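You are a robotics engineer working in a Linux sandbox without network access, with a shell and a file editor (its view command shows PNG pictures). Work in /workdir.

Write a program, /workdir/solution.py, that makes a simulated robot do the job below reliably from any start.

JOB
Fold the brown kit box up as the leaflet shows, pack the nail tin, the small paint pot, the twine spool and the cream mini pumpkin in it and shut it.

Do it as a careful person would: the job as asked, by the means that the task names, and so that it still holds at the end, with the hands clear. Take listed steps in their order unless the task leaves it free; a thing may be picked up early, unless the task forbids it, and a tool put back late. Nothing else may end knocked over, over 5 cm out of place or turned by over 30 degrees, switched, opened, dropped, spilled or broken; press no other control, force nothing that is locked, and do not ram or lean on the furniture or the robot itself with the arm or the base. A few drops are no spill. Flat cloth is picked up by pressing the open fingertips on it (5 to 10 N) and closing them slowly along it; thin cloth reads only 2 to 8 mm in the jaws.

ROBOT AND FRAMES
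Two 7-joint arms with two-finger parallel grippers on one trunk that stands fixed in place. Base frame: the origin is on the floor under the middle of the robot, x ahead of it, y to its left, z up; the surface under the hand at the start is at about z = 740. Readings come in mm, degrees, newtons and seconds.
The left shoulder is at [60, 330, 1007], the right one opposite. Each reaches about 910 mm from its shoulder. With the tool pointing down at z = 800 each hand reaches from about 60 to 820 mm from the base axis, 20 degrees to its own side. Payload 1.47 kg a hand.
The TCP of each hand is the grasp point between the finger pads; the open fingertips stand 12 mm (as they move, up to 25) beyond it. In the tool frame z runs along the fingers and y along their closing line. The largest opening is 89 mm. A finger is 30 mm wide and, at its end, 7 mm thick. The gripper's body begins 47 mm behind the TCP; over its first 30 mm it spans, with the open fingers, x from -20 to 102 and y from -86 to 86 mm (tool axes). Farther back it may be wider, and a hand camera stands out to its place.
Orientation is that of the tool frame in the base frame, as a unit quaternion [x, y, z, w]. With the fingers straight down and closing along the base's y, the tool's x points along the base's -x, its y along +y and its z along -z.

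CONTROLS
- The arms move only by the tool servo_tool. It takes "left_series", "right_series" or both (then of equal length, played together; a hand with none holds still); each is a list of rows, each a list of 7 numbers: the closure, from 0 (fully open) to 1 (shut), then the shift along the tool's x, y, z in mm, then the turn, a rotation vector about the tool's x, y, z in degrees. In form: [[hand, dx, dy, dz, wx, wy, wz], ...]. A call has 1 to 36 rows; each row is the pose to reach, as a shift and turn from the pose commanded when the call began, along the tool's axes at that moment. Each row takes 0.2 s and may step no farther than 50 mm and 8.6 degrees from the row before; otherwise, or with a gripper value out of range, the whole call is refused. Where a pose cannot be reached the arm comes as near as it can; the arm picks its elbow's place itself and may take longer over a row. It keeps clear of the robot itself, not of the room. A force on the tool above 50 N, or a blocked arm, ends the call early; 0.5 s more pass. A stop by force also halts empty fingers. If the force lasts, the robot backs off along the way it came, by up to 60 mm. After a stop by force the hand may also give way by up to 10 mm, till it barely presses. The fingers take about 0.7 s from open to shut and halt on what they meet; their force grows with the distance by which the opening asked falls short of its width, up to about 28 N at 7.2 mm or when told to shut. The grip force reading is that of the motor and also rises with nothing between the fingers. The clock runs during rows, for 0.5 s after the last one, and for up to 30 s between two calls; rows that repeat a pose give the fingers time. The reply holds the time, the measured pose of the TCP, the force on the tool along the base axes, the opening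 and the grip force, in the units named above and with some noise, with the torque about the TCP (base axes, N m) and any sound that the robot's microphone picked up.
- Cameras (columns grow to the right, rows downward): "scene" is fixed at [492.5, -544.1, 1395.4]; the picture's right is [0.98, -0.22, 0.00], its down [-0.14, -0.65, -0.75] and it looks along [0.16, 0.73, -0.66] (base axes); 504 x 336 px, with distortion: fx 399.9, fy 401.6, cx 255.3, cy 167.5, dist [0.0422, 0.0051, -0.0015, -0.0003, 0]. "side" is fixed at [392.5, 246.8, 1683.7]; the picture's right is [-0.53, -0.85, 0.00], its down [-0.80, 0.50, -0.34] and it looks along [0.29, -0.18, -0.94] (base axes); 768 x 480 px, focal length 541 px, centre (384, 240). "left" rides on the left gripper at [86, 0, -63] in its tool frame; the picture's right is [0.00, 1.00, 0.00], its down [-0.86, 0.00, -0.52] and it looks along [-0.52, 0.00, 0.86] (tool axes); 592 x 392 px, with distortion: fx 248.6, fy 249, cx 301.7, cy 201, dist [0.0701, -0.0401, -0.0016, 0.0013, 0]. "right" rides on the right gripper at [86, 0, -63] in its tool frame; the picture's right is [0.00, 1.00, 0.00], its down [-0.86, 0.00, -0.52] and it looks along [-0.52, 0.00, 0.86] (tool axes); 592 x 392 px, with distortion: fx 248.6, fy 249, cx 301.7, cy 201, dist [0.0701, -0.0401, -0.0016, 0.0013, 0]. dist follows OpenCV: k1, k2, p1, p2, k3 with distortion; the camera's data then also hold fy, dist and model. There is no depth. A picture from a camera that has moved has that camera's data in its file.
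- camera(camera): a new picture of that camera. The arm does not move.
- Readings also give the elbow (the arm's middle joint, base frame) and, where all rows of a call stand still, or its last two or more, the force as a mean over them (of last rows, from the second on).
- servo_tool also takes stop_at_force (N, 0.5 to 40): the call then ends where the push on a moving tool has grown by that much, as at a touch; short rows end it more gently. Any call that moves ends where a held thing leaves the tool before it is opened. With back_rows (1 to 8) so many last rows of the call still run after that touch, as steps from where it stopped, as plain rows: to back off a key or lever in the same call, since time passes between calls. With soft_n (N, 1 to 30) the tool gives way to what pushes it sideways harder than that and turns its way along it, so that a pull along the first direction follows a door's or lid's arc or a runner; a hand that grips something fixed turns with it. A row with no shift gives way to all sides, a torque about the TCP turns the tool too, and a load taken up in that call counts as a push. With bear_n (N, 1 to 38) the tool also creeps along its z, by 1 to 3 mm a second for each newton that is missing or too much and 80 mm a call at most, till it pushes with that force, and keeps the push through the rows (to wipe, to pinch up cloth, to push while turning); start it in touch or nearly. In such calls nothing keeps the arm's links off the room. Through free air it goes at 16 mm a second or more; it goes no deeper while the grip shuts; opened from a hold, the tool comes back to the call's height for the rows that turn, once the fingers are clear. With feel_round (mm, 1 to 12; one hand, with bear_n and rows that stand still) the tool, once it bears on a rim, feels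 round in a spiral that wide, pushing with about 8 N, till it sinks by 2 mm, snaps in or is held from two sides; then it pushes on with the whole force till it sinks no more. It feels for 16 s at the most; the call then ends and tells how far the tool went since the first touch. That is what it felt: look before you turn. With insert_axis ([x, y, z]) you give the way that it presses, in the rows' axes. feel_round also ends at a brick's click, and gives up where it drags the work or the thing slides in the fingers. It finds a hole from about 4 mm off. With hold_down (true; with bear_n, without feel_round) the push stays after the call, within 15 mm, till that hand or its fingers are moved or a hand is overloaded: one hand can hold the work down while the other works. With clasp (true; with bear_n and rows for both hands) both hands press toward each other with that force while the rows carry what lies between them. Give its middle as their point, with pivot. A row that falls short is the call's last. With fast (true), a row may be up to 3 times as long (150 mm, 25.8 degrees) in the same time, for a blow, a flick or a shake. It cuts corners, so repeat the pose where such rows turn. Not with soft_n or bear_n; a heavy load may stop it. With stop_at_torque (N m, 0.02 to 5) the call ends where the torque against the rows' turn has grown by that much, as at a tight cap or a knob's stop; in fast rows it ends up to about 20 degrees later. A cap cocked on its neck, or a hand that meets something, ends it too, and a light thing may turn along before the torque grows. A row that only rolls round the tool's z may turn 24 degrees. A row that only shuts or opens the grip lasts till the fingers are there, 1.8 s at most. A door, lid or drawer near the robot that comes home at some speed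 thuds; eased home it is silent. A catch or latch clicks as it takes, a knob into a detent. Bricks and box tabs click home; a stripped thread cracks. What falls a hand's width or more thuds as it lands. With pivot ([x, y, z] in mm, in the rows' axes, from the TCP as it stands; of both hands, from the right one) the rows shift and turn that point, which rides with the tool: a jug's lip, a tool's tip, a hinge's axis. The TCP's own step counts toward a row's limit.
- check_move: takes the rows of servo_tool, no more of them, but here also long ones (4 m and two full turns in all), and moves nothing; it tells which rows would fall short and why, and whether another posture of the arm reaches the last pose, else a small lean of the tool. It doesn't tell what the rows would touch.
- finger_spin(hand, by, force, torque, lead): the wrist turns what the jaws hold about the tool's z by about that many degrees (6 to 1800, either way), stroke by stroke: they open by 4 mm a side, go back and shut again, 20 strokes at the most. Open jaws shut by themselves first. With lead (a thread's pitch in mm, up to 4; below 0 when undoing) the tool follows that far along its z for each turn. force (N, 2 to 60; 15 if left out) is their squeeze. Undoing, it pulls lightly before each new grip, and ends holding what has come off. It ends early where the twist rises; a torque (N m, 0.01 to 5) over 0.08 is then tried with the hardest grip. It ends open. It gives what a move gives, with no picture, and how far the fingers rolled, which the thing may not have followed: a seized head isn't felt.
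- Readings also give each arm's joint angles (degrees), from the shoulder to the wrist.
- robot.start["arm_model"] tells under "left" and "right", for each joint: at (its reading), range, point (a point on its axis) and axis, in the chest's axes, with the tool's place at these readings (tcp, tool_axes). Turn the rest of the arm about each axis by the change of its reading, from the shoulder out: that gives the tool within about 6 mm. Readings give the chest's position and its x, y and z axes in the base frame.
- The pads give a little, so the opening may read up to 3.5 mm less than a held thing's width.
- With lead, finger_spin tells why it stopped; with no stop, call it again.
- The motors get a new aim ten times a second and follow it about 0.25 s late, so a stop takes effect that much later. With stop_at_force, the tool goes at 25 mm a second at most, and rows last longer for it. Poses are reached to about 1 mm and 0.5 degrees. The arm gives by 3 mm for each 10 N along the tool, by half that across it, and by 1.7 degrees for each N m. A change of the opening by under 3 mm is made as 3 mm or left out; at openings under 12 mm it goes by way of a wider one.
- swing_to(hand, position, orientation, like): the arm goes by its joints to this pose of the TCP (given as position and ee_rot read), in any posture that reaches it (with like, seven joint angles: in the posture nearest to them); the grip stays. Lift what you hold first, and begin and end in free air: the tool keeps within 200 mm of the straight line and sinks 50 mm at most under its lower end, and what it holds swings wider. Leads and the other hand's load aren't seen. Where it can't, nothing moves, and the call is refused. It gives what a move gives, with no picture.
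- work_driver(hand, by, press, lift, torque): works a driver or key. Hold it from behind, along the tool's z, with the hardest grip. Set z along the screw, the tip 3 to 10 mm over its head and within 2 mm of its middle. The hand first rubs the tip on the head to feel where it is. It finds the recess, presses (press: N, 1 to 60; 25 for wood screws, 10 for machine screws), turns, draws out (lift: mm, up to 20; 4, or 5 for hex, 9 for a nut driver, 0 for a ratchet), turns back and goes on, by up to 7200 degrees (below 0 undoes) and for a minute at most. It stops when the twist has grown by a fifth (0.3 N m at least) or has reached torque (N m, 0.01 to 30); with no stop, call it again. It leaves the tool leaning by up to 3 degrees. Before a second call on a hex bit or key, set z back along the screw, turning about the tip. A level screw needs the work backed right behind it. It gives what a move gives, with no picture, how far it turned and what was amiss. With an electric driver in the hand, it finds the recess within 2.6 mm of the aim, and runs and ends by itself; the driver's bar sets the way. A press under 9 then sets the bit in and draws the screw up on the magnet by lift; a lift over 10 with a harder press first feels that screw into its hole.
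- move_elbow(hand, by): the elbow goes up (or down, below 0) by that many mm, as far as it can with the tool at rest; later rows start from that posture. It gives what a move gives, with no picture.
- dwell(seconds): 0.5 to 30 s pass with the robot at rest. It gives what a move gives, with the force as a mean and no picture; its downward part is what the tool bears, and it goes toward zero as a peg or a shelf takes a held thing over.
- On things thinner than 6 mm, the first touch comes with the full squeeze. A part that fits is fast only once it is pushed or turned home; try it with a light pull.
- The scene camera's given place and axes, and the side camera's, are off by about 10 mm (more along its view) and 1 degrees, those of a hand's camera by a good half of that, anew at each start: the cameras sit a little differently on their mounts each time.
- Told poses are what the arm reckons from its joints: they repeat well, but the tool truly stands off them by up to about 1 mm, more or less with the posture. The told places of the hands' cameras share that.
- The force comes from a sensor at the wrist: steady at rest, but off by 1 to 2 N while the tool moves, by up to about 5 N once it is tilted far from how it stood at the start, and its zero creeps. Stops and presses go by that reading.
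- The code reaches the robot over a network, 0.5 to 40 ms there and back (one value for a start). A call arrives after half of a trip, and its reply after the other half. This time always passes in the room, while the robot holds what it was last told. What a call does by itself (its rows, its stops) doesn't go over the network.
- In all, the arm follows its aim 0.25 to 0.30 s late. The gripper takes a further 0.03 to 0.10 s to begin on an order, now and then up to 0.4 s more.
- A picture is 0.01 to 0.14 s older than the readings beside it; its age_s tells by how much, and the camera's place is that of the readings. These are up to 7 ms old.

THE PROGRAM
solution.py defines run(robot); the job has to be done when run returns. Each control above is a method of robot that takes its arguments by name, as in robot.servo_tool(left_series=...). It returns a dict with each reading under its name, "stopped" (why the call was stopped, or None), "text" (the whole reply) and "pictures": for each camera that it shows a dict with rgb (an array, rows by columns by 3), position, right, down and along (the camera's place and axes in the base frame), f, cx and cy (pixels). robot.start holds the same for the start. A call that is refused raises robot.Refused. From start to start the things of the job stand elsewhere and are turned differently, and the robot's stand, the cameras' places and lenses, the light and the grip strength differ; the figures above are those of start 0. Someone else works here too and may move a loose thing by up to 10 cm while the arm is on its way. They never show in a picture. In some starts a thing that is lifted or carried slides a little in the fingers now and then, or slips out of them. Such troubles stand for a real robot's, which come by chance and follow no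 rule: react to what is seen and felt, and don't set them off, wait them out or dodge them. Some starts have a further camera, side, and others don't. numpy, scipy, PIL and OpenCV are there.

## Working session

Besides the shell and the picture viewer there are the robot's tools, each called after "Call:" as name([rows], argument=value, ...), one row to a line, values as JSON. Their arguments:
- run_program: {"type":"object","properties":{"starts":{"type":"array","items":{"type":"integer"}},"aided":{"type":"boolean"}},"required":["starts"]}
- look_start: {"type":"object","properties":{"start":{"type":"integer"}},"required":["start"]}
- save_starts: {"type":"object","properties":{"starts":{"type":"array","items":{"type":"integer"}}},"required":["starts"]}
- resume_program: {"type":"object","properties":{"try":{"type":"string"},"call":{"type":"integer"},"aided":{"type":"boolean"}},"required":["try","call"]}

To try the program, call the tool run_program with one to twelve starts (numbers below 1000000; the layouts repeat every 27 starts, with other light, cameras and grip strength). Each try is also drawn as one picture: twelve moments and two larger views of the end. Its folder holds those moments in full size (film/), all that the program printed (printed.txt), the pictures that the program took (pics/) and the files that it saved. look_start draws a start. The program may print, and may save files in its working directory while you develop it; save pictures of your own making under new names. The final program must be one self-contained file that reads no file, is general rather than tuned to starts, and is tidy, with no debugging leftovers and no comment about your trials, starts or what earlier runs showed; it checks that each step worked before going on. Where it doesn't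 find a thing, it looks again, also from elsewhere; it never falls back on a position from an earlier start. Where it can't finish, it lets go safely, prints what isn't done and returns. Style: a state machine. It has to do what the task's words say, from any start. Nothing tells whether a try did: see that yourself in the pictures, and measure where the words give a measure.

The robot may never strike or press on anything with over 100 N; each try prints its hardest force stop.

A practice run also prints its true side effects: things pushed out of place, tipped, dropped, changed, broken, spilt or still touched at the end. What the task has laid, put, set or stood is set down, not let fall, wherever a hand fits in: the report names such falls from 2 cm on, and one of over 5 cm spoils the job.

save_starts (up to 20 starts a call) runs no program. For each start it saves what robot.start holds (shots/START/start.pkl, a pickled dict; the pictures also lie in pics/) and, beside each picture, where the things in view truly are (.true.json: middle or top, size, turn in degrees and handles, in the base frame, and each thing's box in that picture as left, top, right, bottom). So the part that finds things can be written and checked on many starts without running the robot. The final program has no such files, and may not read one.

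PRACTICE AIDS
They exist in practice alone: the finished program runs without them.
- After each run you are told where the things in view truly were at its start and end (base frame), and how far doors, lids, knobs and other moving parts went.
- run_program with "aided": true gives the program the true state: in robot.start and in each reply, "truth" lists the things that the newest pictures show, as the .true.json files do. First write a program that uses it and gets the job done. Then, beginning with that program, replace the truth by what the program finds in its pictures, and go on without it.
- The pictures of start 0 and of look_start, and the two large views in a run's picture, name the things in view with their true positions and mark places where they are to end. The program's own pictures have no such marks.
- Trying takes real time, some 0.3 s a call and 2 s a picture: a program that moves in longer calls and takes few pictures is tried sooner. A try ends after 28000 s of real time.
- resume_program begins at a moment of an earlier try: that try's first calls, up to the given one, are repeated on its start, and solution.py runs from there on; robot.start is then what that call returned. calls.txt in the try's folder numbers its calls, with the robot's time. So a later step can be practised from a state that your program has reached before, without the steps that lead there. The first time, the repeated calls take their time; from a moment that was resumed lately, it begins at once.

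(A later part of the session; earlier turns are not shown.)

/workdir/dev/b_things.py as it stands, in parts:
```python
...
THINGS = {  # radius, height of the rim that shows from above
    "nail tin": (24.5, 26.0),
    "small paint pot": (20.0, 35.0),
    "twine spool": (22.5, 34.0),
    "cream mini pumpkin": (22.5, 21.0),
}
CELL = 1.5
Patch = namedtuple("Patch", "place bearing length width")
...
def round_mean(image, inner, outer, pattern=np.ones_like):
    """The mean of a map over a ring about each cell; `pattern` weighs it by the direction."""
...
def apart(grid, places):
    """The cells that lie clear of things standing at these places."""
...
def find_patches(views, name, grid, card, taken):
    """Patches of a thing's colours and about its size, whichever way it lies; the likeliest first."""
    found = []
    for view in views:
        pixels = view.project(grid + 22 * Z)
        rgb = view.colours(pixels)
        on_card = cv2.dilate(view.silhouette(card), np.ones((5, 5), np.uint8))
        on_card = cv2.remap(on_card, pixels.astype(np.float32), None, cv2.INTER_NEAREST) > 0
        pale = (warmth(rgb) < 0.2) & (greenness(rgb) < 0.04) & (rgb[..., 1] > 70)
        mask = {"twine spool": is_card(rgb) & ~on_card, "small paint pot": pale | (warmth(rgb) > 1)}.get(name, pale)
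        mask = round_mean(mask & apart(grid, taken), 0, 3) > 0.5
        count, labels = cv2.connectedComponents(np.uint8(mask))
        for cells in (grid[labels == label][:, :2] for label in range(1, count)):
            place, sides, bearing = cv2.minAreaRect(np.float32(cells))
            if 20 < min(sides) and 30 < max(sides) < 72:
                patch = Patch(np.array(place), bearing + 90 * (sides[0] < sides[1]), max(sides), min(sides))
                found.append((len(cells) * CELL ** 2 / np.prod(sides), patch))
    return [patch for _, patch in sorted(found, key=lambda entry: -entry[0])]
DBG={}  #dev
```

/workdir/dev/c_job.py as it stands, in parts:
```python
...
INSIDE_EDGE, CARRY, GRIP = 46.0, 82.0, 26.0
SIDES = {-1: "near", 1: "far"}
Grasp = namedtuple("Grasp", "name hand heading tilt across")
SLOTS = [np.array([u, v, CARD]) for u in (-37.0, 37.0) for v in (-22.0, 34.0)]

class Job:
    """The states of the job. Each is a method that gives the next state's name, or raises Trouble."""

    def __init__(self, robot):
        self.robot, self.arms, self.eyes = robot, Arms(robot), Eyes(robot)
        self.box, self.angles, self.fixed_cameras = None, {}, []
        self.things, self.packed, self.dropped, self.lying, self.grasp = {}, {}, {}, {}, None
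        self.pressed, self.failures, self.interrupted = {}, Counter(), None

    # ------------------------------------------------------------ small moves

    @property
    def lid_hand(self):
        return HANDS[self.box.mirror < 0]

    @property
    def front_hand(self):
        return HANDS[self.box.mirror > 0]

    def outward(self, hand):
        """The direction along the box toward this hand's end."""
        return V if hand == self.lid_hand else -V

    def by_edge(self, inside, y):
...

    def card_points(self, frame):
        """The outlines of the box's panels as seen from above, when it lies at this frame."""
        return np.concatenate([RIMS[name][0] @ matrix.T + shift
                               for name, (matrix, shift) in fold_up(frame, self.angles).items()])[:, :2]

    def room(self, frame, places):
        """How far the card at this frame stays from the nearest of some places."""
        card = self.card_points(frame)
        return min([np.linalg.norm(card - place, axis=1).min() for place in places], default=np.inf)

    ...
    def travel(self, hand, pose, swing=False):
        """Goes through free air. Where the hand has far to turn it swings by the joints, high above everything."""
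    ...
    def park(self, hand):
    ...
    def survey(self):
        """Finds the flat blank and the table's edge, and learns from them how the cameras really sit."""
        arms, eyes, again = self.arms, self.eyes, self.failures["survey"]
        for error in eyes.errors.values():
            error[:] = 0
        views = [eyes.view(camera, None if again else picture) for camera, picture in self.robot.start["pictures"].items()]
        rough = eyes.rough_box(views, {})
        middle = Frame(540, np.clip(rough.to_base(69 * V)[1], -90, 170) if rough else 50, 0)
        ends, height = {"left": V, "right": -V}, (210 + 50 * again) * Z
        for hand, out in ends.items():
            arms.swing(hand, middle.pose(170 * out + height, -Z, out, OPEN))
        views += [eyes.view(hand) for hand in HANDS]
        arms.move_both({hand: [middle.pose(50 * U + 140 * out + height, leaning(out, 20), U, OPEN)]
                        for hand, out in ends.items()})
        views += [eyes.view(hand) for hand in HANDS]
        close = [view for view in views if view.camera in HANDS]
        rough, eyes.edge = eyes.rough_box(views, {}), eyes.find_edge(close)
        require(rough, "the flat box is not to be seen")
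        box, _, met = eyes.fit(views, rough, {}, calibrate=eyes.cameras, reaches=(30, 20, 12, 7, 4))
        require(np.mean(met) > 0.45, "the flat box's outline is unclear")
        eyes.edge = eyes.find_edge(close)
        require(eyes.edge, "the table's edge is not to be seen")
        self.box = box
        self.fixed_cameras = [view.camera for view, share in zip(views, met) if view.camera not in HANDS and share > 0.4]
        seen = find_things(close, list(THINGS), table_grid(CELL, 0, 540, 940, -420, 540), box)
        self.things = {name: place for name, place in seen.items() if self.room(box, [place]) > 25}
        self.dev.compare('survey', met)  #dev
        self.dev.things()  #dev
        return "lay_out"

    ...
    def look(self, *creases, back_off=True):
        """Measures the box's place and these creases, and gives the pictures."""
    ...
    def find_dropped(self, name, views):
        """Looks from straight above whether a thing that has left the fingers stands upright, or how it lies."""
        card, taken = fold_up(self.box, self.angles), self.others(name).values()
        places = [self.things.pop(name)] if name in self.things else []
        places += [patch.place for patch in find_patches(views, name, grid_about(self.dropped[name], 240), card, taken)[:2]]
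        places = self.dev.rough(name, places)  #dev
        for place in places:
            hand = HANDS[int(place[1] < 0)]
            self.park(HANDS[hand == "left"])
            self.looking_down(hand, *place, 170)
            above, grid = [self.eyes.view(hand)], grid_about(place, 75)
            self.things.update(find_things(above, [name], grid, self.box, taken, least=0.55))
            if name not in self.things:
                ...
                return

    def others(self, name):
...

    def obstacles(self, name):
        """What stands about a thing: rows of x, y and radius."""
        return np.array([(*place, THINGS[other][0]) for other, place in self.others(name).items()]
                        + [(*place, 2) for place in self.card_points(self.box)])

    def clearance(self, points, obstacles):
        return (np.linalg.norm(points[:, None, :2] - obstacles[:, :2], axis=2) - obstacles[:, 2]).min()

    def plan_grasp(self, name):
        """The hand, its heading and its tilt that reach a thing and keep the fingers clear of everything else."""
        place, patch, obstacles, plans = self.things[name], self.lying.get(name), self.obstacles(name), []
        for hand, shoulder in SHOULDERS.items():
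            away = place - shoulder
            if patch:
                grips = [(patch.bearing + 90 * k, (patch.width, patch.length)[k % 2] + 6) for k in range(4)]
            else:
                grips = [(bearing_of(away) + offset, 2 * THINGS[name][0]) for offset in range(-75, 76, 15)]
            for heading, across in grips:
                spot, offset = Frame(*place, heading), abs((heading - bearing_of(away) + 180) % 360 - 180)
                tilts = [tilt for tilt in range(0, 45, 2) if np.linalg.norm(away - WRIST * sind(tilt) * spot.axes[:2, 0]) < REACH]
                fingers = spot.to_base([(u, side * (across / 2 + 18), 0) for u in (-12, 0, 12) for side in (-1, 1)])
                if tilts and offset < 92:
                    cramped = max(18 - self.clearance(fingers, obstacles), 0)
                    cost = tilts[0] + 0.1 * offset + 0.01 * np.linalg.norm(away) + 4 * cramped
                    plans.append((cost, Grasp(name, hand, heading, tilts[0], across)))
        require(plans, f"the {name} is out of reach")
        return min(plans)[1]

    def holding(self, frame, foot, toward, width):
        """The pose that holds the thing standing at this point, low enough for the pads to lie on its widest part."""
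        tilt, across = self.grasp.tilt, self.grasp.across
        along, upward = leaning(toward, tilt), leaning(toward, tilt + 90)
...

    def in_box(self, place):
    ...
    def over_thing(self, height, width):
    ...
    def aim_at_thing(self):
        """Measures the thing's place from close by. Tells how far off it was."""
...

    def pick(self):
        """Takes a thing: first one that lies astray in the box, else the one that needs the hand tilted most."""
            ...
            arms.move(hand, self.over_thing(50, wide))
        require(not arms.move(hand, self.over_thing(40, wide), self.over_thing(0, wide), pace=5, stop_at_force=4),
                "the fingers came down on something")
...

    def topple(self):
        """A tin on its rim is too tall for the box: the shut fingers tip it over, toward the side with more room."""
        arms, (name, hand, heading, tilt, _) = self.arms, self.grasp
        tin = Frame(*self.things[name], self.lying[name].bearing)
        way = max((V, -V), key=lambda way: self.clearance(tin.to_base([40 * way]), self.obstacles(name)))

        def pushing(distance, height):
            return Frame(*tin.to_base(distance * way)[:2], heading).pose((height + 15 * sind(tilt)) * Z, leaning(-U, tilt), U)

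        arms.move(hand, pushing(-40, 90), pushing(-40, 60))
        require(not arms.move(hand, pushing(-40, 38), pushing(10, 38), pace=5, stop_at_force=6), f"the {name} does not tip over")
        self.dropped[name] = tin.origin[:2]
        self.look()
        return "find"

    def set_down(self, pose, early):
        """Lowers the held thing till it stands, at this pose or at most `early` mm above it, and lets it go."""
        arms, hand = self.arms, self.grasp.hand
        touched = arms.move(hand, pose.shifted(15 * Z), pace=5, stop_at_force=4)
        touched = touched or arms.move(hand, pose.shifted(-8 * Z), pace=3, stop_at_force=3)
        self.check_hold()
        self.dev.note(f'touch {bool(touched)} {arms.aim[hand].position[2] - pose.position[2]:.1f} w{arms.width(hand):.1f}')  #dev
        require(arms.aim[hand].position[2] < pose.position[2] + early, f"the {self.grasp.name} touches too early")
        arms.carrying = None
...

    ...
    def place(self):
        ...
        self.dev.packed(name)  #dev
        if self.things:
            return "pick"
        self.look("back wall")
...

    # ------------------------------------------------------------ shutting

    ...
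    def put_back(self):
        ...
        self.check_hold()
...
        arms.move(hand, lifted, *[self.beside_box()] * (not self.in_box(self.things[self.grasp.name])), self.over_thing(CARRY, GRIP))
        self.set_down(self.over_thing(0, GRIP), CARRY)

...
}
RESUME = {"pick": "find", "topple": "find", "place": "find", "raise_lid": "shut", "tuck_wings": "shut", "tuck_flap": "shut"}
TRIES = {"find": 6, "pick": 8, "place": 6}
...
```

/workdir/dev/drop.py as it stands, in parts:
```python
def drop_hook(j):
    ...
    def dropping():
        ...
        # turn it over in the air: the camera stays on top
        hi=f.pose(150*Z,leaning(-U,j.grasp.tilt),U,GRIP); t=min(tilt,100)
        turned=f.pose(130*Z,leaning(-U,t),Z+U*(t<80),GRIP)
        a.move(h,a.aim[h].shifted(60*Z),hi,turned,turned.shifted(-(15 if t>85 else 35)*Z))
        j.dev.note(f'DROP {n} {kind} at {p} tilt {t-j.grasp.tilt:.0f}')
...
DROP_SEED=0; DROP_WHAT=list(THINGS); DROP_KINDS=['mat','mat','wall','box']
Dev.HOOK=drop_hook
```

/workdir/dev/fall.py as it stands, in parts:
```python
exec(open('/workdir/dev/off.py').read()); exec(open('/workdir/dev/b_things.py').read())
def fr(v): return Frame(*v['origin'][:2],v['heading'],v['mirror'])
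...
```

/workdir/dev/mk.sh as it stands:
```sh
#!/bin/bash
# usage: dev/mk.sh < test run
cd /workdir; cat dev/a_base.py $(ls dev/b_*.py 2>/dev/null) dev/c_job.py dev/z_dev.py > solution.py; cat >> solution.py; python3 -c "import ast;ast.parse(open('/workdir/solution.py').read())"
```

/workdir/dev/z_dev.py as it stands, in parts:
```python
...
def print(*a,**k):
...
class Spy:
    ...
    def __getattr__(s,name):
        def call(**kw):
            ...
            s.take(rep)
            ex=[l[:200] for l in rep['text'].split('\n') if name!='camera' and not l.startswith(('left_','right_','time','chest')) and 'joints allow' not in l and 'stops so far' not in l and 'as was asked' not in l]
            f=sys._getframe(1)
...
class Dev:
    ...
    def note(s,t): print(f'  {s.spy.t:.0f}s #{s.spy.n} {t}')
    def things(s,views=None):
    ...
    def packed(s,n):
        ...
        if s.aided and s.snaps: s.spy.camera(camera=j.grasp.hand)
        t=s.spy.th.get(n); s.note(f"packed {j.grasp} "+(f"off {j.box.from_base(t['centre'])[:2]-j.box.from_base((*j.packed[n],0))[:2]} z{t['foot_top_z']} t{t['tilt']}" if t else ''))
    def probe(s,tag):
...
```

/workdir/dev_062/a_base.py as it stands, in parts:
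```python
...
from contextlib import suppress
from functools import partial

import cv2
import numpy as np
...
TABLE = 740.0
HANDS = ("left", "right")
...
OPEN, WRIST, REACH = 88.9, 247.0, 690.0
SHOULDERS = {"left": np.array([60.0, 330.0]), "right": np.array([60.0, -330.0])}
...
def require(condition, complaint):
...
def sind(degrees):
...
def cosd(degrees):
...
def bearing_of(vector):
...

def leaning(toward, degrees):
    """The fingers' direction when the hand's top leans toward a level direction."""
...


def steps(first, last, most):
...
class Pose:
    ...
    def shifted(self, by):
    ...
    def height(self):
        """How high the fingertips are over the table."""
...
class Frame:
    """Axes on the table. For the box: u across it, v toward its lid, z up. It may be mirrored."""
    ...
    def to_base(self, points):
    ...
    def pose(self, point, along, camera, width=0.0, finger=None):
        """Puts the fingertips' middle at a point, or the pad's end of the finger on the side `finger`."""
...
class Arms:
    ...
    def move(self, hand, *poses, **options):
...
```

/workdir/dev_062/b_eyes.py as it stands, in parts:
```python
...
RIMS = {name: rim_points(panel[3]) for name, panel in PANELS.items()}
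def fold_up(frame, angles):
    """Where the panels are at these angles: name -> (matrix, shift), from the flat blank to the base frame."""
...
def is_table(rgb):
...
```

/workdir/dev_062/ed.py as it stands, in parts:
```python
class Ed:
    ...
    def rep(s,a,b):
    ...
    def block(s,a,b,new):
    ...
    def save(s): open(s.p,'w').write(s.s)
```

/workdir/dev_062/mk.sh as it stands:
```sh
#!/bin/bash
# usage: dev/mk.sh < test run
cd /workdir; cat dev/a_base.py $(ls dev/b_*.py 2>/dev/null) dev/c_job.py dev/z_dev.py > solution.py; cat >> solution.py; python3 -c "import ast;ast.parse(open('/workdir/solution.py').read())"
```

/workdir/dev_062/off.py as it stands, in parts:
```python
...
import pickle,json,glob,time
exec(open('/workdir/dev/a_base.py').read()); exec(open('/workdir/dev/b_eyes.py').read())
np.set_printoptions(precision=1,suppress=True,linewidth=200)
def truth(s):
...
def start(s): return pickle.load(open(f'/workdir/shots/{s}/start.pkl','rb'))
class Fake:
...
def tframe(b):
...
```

View /workdir/pics/a.png

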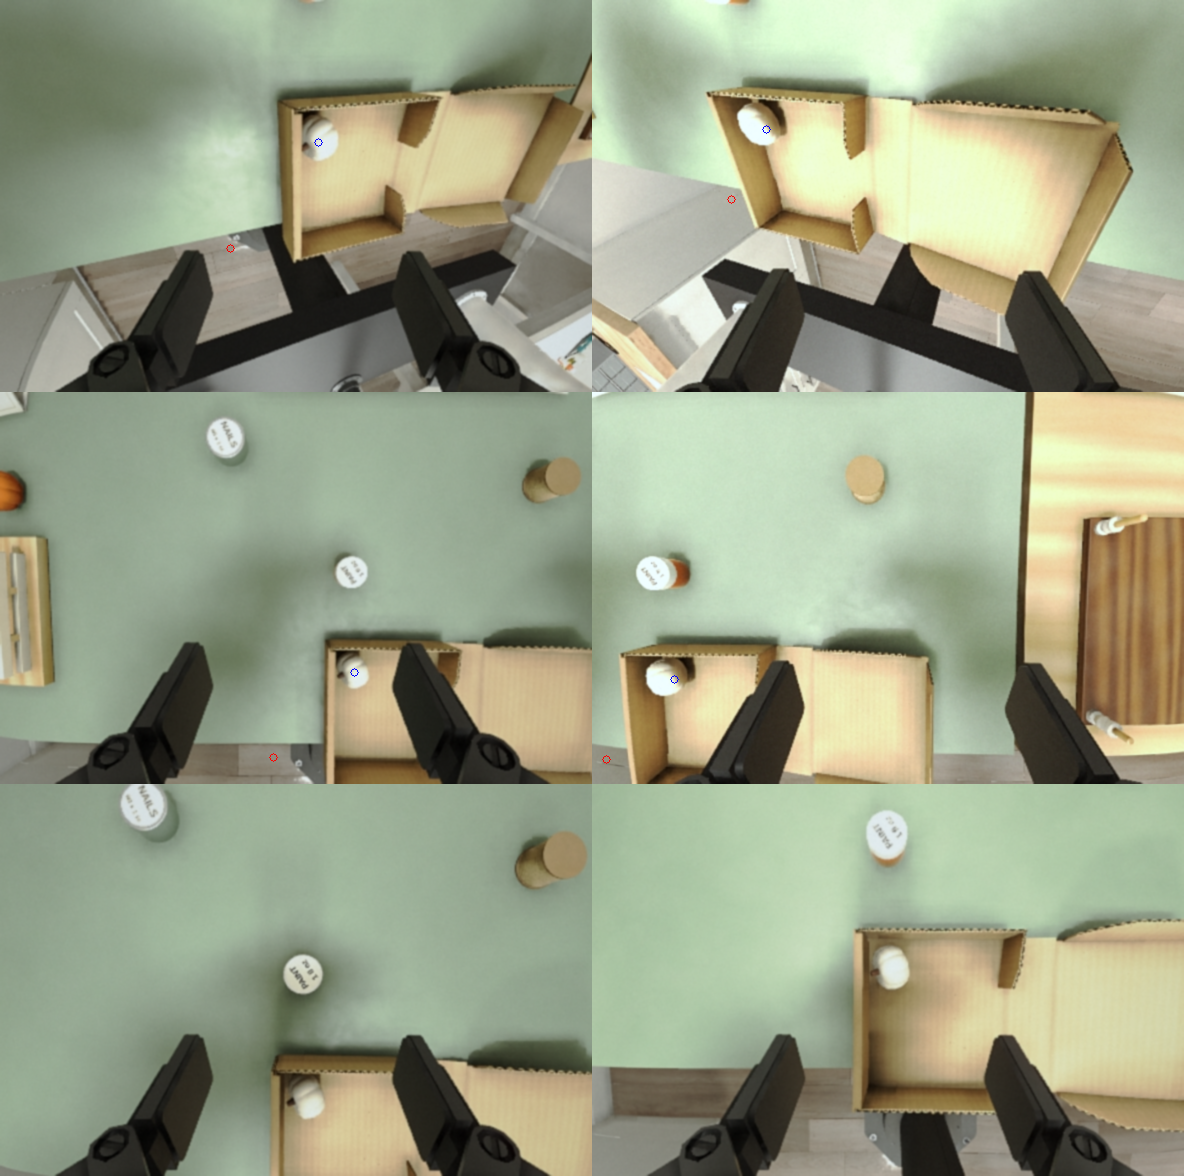

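```bash
cd /workdir; cat > /tmp/e.py <<'EOF'
exec(open('/workdir/dev/ed.py').read())
e=Ed('c_job.py')
e.block("    def card_points(self","    def room(",'''    def card_points(self, frame, above=-np.inf):
        """The outlines of the box's panels as seen from above, when it lies at this frame; only the higher parts if asked."""
        points = np.concatenate([RIMS[name][0] @ matrix.T + shift for name, (matrix, shift) in fold_up(frame, self.angles).items()])
        return points[points[:, 2] > TABLE + above, :2]

''')
e.rep("self.lying, self.grasp = {}, {}, {}, {}, None","self.lying, self.grasps = {}, {}, {}, {}, []")
e.rep('''    def outward(self, hand):''','''    @property
    def grasp(self):
        return self.grasps[-1]

    def outward(self, hand):''')
e.rep('"name hand heading tilt across")','"name hand heading tilt across wide")')
e.block("    def obstacles(self","    def holding(self",'''    def obstacles(self, name):
        """What stands about a thing: rows of x, y and radius."""
        return np.array([(*place, THINGS[other][0]) for other, place in self.others(name).items()]
                        + [(*place, 2) for place in self.card_points(self.box, above=18)])

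    def grips(self, name, bearing):
        """The headings in which a hand may take a thing, each with the thing's width between the fingers."""
        if name not in self.lying:
            headings = [bearing + offset for offset in range(-75, 76, 15)] + [self.box.heading + 90 * k for k in range(4)]
            return [(heading, 2 * THINGS[name][0]) for heading in headings]
        patch = self.lying[name]
        return [(patch.bearing + by, 4 + patch.length * abs(sind(by)) + patch.width * abs(cosd(by))) for by in range(0, 360, 15)]

    def plan_grasp(self, name):
        """The best way to take a thing with the jaws clear of the card and the other things, or None."""
        place, obstacles, plans = self.things[name], self.obstacles(name), []
        for hand, shoulder in SHOULDERS.items():
            away = place - shoulder
            for (heading, across), gap in product(self.grips(name, bearing_of(away)), (12, 7)):
                tilt, offset = tilt_to_reach(away, heading), between(heading, bearing_of(away))
                reach = across / 2 + gap + 11
                jaws = Frame(*place, heading).to_base([(u, v, 0) for u in (-15, 0, 15) for v in steps(-reach, reach, 4)])
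                room = clearance(jaws, obstacles)
                if tilt < 45 and offset < 95 and across + 2 * gap < OPEN and room > 0:
                    tried = sum(old[:2] == (name, hand) and between(old.heading, heading) < 20 for old in self.grasps)
                    cost = (tilt + 0.1 * offset + 0.01 * np.linalg.norm(away) + 3 * max(12 - room, 0)
                            + across - 5 * gap + 5 * tried ** 2)
                    plans.append((cost, Grasp(name, hand, heading, tilt, across, across + 2 * gap)))
        return min(plans)[1] if plans else None

''')
e.block("    def pick(self):","        require(not arms.move(hand, self.over_thing(40",'''    def choose(self):
        """Chooses the next thing: first one that lies astray in the box, else the one that needs the hand tilted most."""
        if "nail tin" in self.lying and self.lying["nail tin"].width < 38:
            return "topple"
        plans = {name: self.plan_grasp(name) for name in self.things}
        for name, grasp in plans.items():
            if not grasp and self.in_box(self.things[name]):
                self.packed[name] = self.things.pop(name)
        if any(plans.values()):
            self.grasps.append(max(filter(None, plans.values()), key=lambda grasp: (self.in_box(self.things[grasp.name]), grasp.tilt)))
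            return "pick"
        require(not self.things, "the fingers can't get at the " + " and the ".join(self.things))
        self.look("back wall")
        return "shut" if len(self.packed) == len(THINGS) else "find"

    def pick(self):
        arms, (name, hand, *_, wide) = self.arms, self.grasp
        self.park(HANDS[hand == "left"])
        self.travel(hand, self.over_thing(100, wide), swing=True)
        arms.move(hand, self.over_thing(50, wide))
        if name not in self.lying:
            self.aim_at_thing()
            arms.move(hand, self.over_thing(45, wide))
            require(self.aim_at_thing() < 4, f"the {name} does not stand still")
''')
e.block("    def topple(self):","    def set_down(",'''    def topple(self):
        """A tin on its rim is too tall for the box: the shut fingers tip it over, from the side where they have room."""
        arms, name = self.arms, "nail tin"
        place, obstacles = self.things[name], self.obstacles(name)
        tin, hand = Frame(*place, self.lying[name].bearing), nearer_hand(place)
        away = place - SHOULDERS[hand]
        heading = min((tin.heading + 90 * k for k in range(4)), key=partial(between, bearing_of(away)))
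        way = max((V, -V), key=lambda way: min(clearance(tin.to_base([-38 * way]), obstacles) + 10,
                                               clearance(tin.to_base([38 * way]), obstacles)))
        tilt = tilt_to_reach(away, heading)

        def pushing(distance, height):
            return Frame(*tin.to_base(distance * way)[:2], heading).pose((height + 15 * sind(tilt)) * Z, leaning(-U, tilt), U)

        self.park(HANDS[hand == "left"])
        self.travel(hand, pushing(-38, 110), swing=True)
        arms.move(hand, pushing(-38, 65))
        self.dropped[name] = place
        require(not arms.move(hand, pushing(-38, 38), pushing(10, 38), pace=5, stop_at_force=6), f"the {name} does not tip over")
        self.look("back wall")
        return "find"

''')
e.rep('''        if self.things:
            return "pick"
        self.look("back wall")
        return "shut" if len(self.packed) == len(THINGS) else "find"

    # ----''','''        return "choose"

    # ----''')
e.rep('''is not to be seen")
        return "pick"''','''is not to be seen")
        return "choose"''')
e.rep("hand = HANDS[int(place[1] < 0)]","hand = nearer_hand(place)")
e.rep('RESUME = {"pick": "find", "topple": "find", "place": "find", "raise_lid": "shut", "tuck_wings": "shut", "tuck_flap": "shut"}',
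 'RESUME = {**dict.fromkeys(("choose", "pick", "topple", "place"), "find"),\n          **dict.fromkeys(("raise_lid", "tuck_wings", "tuck_flap"), "shut")}')
e.rep("""        lifted = arms.aim[hand].shifted((self.over_thing(CARRY, GRIP).height() - arms.aim[hand].height()) * Z)
""","""        lifted = arms.aim[hand].shifted(max(self.over_thing(CARRY, GRIP).height() - arms.aim[hand].height(), 0) * Z)
""")
e.rep('''

class Job:''','''

def nearer_hand(place):
    return "left" if place[1] > 0 else "right"


def tilt_to_reach(away, heading):
    """How far a hand with this heading must lean back to reach a place that lies so far from its shoulder."""
    wrists = {tilt: away - WRIST * sind(tilt) * np.array([cosd(heading), sind(heading)]) for tilt in range(0, 45, 2)}
    return min([tilt for tilt, wrist in wrists.items() if np.linalg.norm(wrist) < REACH], default=45)


def clearance(points, obstacles):
    return (np.linalg.norm(points[:, None, :2] - obstacles[:, :2], axis=2) - obstacles[:, 2]).min()


class Job:''')
e.save()
a=Ed('a_base.py')
a.rep("from functools import partial\n","from functools import partial\nfrom itertools import product\n")
a.rep("def leaning(","def between(bearing, other):\n    return abs((bearing - other + 180) % 360 - 180)\n\n\ndef leaning(")
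a.save()
t=Ed('b_things.py')
t.block("        mask = round_mean(mask & apart","    return [patch for",'''        mask = round_mean(mask & apart(grid, taken), 0, 3) > 0.5
        ground = round_mean(is_table(rgb) | on_card, 32, 44)
        count, labels = cv2.connectedComponents(np.uint8(mask))
        for cells in (labels == label for label in range(1, count)):
            place, sides, bearing = cv2.minAreaRect(np.float32(grid[cells][:, :2]))
            if 20 < min(sides) and 30 < max(sides) < 72 and ground[cells].mean() > 0.55:
                patch = Patch(np.array(place), bearing + 90 * (sides[0] < sides[1]), max(sides), min(sides))
                found.append((cells.sum() * CELL ** 2 / np.prod(sides) + ground[cells].mean(), patch))
''')
t.save()
z=Ed('z_dev.py')
z.rep("and 'as was asked' not in l]","and 'as was asked' not in l and 'hardest press' not in l]")
z.rep('''s.note(f"packed {j.grasp} "''','''s.note(f"packed {n} {j.grasp.hand} {np.round(j.grasp[2:]).astype(int)} "''')
z.save()
d=Ed('drop.py')
d.rep("t=min(tilt,100)","t=min(tilt,82)").rep("turned=f.pose(130*Z,leaning(-U,t),Z+U*(t<80),GRIP)","turned=f.pose(105*Z,leaning(-U,t),Z+U,GRIP)").rep("turned,turned.shifted(-(15 if t>85 else 35)*Z))","turned.shifted(30*Z),turned)")
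d.rep("Dev.HOOK=drop_hook","Dev.HOOK=drop_hook; TRIES.update(place=12,find=8)")
d.save()
EOF
python3 /tmp/e.py; cat > /tmp/t6.py <<'EOF'
# plan_grasp on all layouts with the true places
import sys,types
exec(open('/workdir/dev/off.py').read()); exec(open('/workdir/dev/b_things.py').read()); exec(open('/workdir/dev/c_job.py').read())
for s in range(27):
    st=start(s); th=truth(s); j=Job(Fake(st)); b=tframe(th['box'])
    j.box=Frame(510,-65*b.mirror if s!=1 else 25,0,b.mirror); j.angles={'near side':89,'far side':89,'front wall':90,'wall top':83,'inner wall':97,'back wall':10,'near wing':72,'far wing':72,'flap':80,**{f'{a} {c} ear':90 for a in('near','far') for c in('front','back')}}
    j.things={n:np.array(th[n]['centre'][:2]) for n in THINGS if n in th}; t=time.time()
    print(s,[(g.hand[0],int(g.heading),g.tilt,int(g.wide-g.across)) if g else None for g in map(j.plan_grasp,j.things)],f'{time.time()-t:.1f}s')
j.things={'cream mini pumpkin':j.box.to_base((52,-48,0))[:2]}; j.lying={'cream mini pumpkin':Patch(None,18,45,34)}
for uv in ((52,-48),(30,-50),(60,0),(0,0),(60,50),(112,0),(112,-80),(112,110)):
    j.things={'cream mini pumpkin':j.box.to_base((*uv,0))[:2]}; print(uv,j.plan_grasp('cream mini pumpkin'))
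EOF
python3 /tmp/t6.py
```

```text
0 [('l', 0, 8, 24), ('l', -22, 14, 24), ('l', -12, 20, 24), ('r', 22, 38, 24)] 0.5s
1 [('l', -10, 12, 24), ('l', -21, 30, 24), ('r', 16, 12, 24), ('r', 14, 0, 24)] 0.4s
2 [('l', 10, 0, 24), ('l', -8, 14, 24), ('l', -21, 32, 24), ('r', 18, 18, 24)] 0.4s
3 [('l', -14, 16, 24), ('l', -18, 28, 24), ('r', 17, 24, 24), ('r', 9, 6, 24)] 0.4s
4 [('l', 4, 2, 24), ('l', -8, 16, 24), ('l', -17, 22, 24), ('r', 23, 24, 24)] 0.4s
5 [('l', -6, 14, 24), ('r', 20, 18, 24), ('r', 11, 2, 24), ('r', 17, 36, 24)] 0.4s
6 [('l', -10, 18, 24), ('r', 23, 2, 24), ('l', -19, 18, 24), ('r', 12, 20, 24)] 0.4s
7 [('l', -19, 32, 24), ('l', -24, 16, 24), ('r', 2, 12, 24), ('r', 15, 16, 24)] 0.4s
8 [('l', 2, 12, 24), ('l', -19, 14, 24), ('r', 20, 0, 24), ('l', -7, 0, 24)] 0.4s
9 [('l', 2, 2, 24), ('r', 19, 28, 24), ('l', -21, 28, 24), ('l', -10, 14, 24)] 0.4s
10 [('l', 5, 0, 24), ('l', -8, 16, 24), ('r', 24, 28, 24), ('r', 16, 28, 24)] 0.4s
11 [('l', -14, 34, 24), ('r', 21, 32, 24), ('r', 16, 30, 24), ('r', 10, 18, 24)] 0.4s
12 [('l', -21, 36, 24), ('l', -11, 8, 24), ('r', 10, 24, 24), ('r', 6, 0, 24)] 0.4s
13 [('l', -12, 6, 24), ('l', -49, 28, 24), ('r', 38, 30, 24), ('r', 16, 26, 24)] 0.4s
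14 [('l', -14, 22, 24), ('l', -7, 18, 24), ('l', -22, 24, 24), ('r', 22, 0, 24)] 0.5s
15 [('l', -25, 14, 24), ('l', -9, 8, 24), ('l', -18, 18, 24), ('r', 16, 24, 24)] 0.5s
16 [('l', -9, 2, 24), ('r', 21, 30, 24), ('l', -19, 26, 24), ('r', 11, 0, 24)] 0.5s
17 [('l', -10, 10, 24), ('r', 37, 34, 24), ('l', -4, 34, 24), ('r', 11, 20, 24)] 0.5s
18 [('l', -9, 20, 24), ('l', 0, 24, 24), ('l', -19, 38, 24), ('r', 17, 20, 24)] 0.3s
19 [('l', -12, 0, 24), ('r', 19, 34, 24), ('r', 2, 0, 24), ('r', 9, 0, 24)] 0.3s
20 [('l', -16, 10, 24), ('r', 22, 0, 24), ('l', -22, 22, 24), ('l', 0, 0, 24)] 0.3s
21 [('l', -9, 32, 24), ('l', -8, 14, 24), ('l', -15, 8, 24), ('l', -23, 34, 24)] 0.5s
22 [('l', -3, 28, 24), ('l', -13, 40, 24), ('r', 14, 20, 24), ('r', 21, 30, 24)] 0.4s
23 [('l', -20, 18, 24), ('r', 23, 2, 24), ('r', 11, 0, 24), ('r', 22, 36, 24)] 0.5s
24 [('l', -9, 18, 24), ('r', 23, 28, 24), ('r', 13, 26, 24), ('r', 7, 20, 24)] 0.3s
25 [('l', 8, 8, 24), ('l', -12, 10, 24), ('r', 20, 26, 24), ('l', -21, 22, 24)] 0.3s
26 [('l', 1, 2, 24), ('l', -4, 8, 24), ('l', -16, 26, 24), ('l', -23, 28, 24)] 0.3s
(52, -48) None
(30, -50) Grasp(name='cream mini pumpkin', hand='left', heading=273, tilt=0, across=np.float64(56.26650971649378), wide=np.float64(80.26650971649377))
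(60, 0) Grasp(name='cream mini pumpkin', hand='left', heading=363, tilt=0, across=np.float64(48.48833512344175), wide=np.float64(72.48833512344174))
(0, 0) Grasp(name='cream mini pumpkin', hand='right', heading=18, tilt=0, across=np.float64(38.0), wide=np.float64(62.0))
(60, 50) None
(112, 0) Grasp(name='cream mini pumpkin', hand='left', heading=363, tilt=0, across=np.float64(48.48833512344175), wide=np.float64(72.48833512344174))
(112, -80) Grasp(name='cream mini pumpkin', hand='left', heading=18, tilt=0, across=np.float64(38.0), wide=np.float64(62.0))
(112, 110) Grasp(name='cream mini pumpkin', hand='left', heading=273, tilt=0, across=np.float64(56.26650971649378), wide=np.float64(80.26650971649377))
```

```bash
cd /workdir; (cat dev/drop.py; echo "Dev.CHEAT=True; Dev.SNAPS=False") | dev/mk.sh
```

```text
(no output)
```

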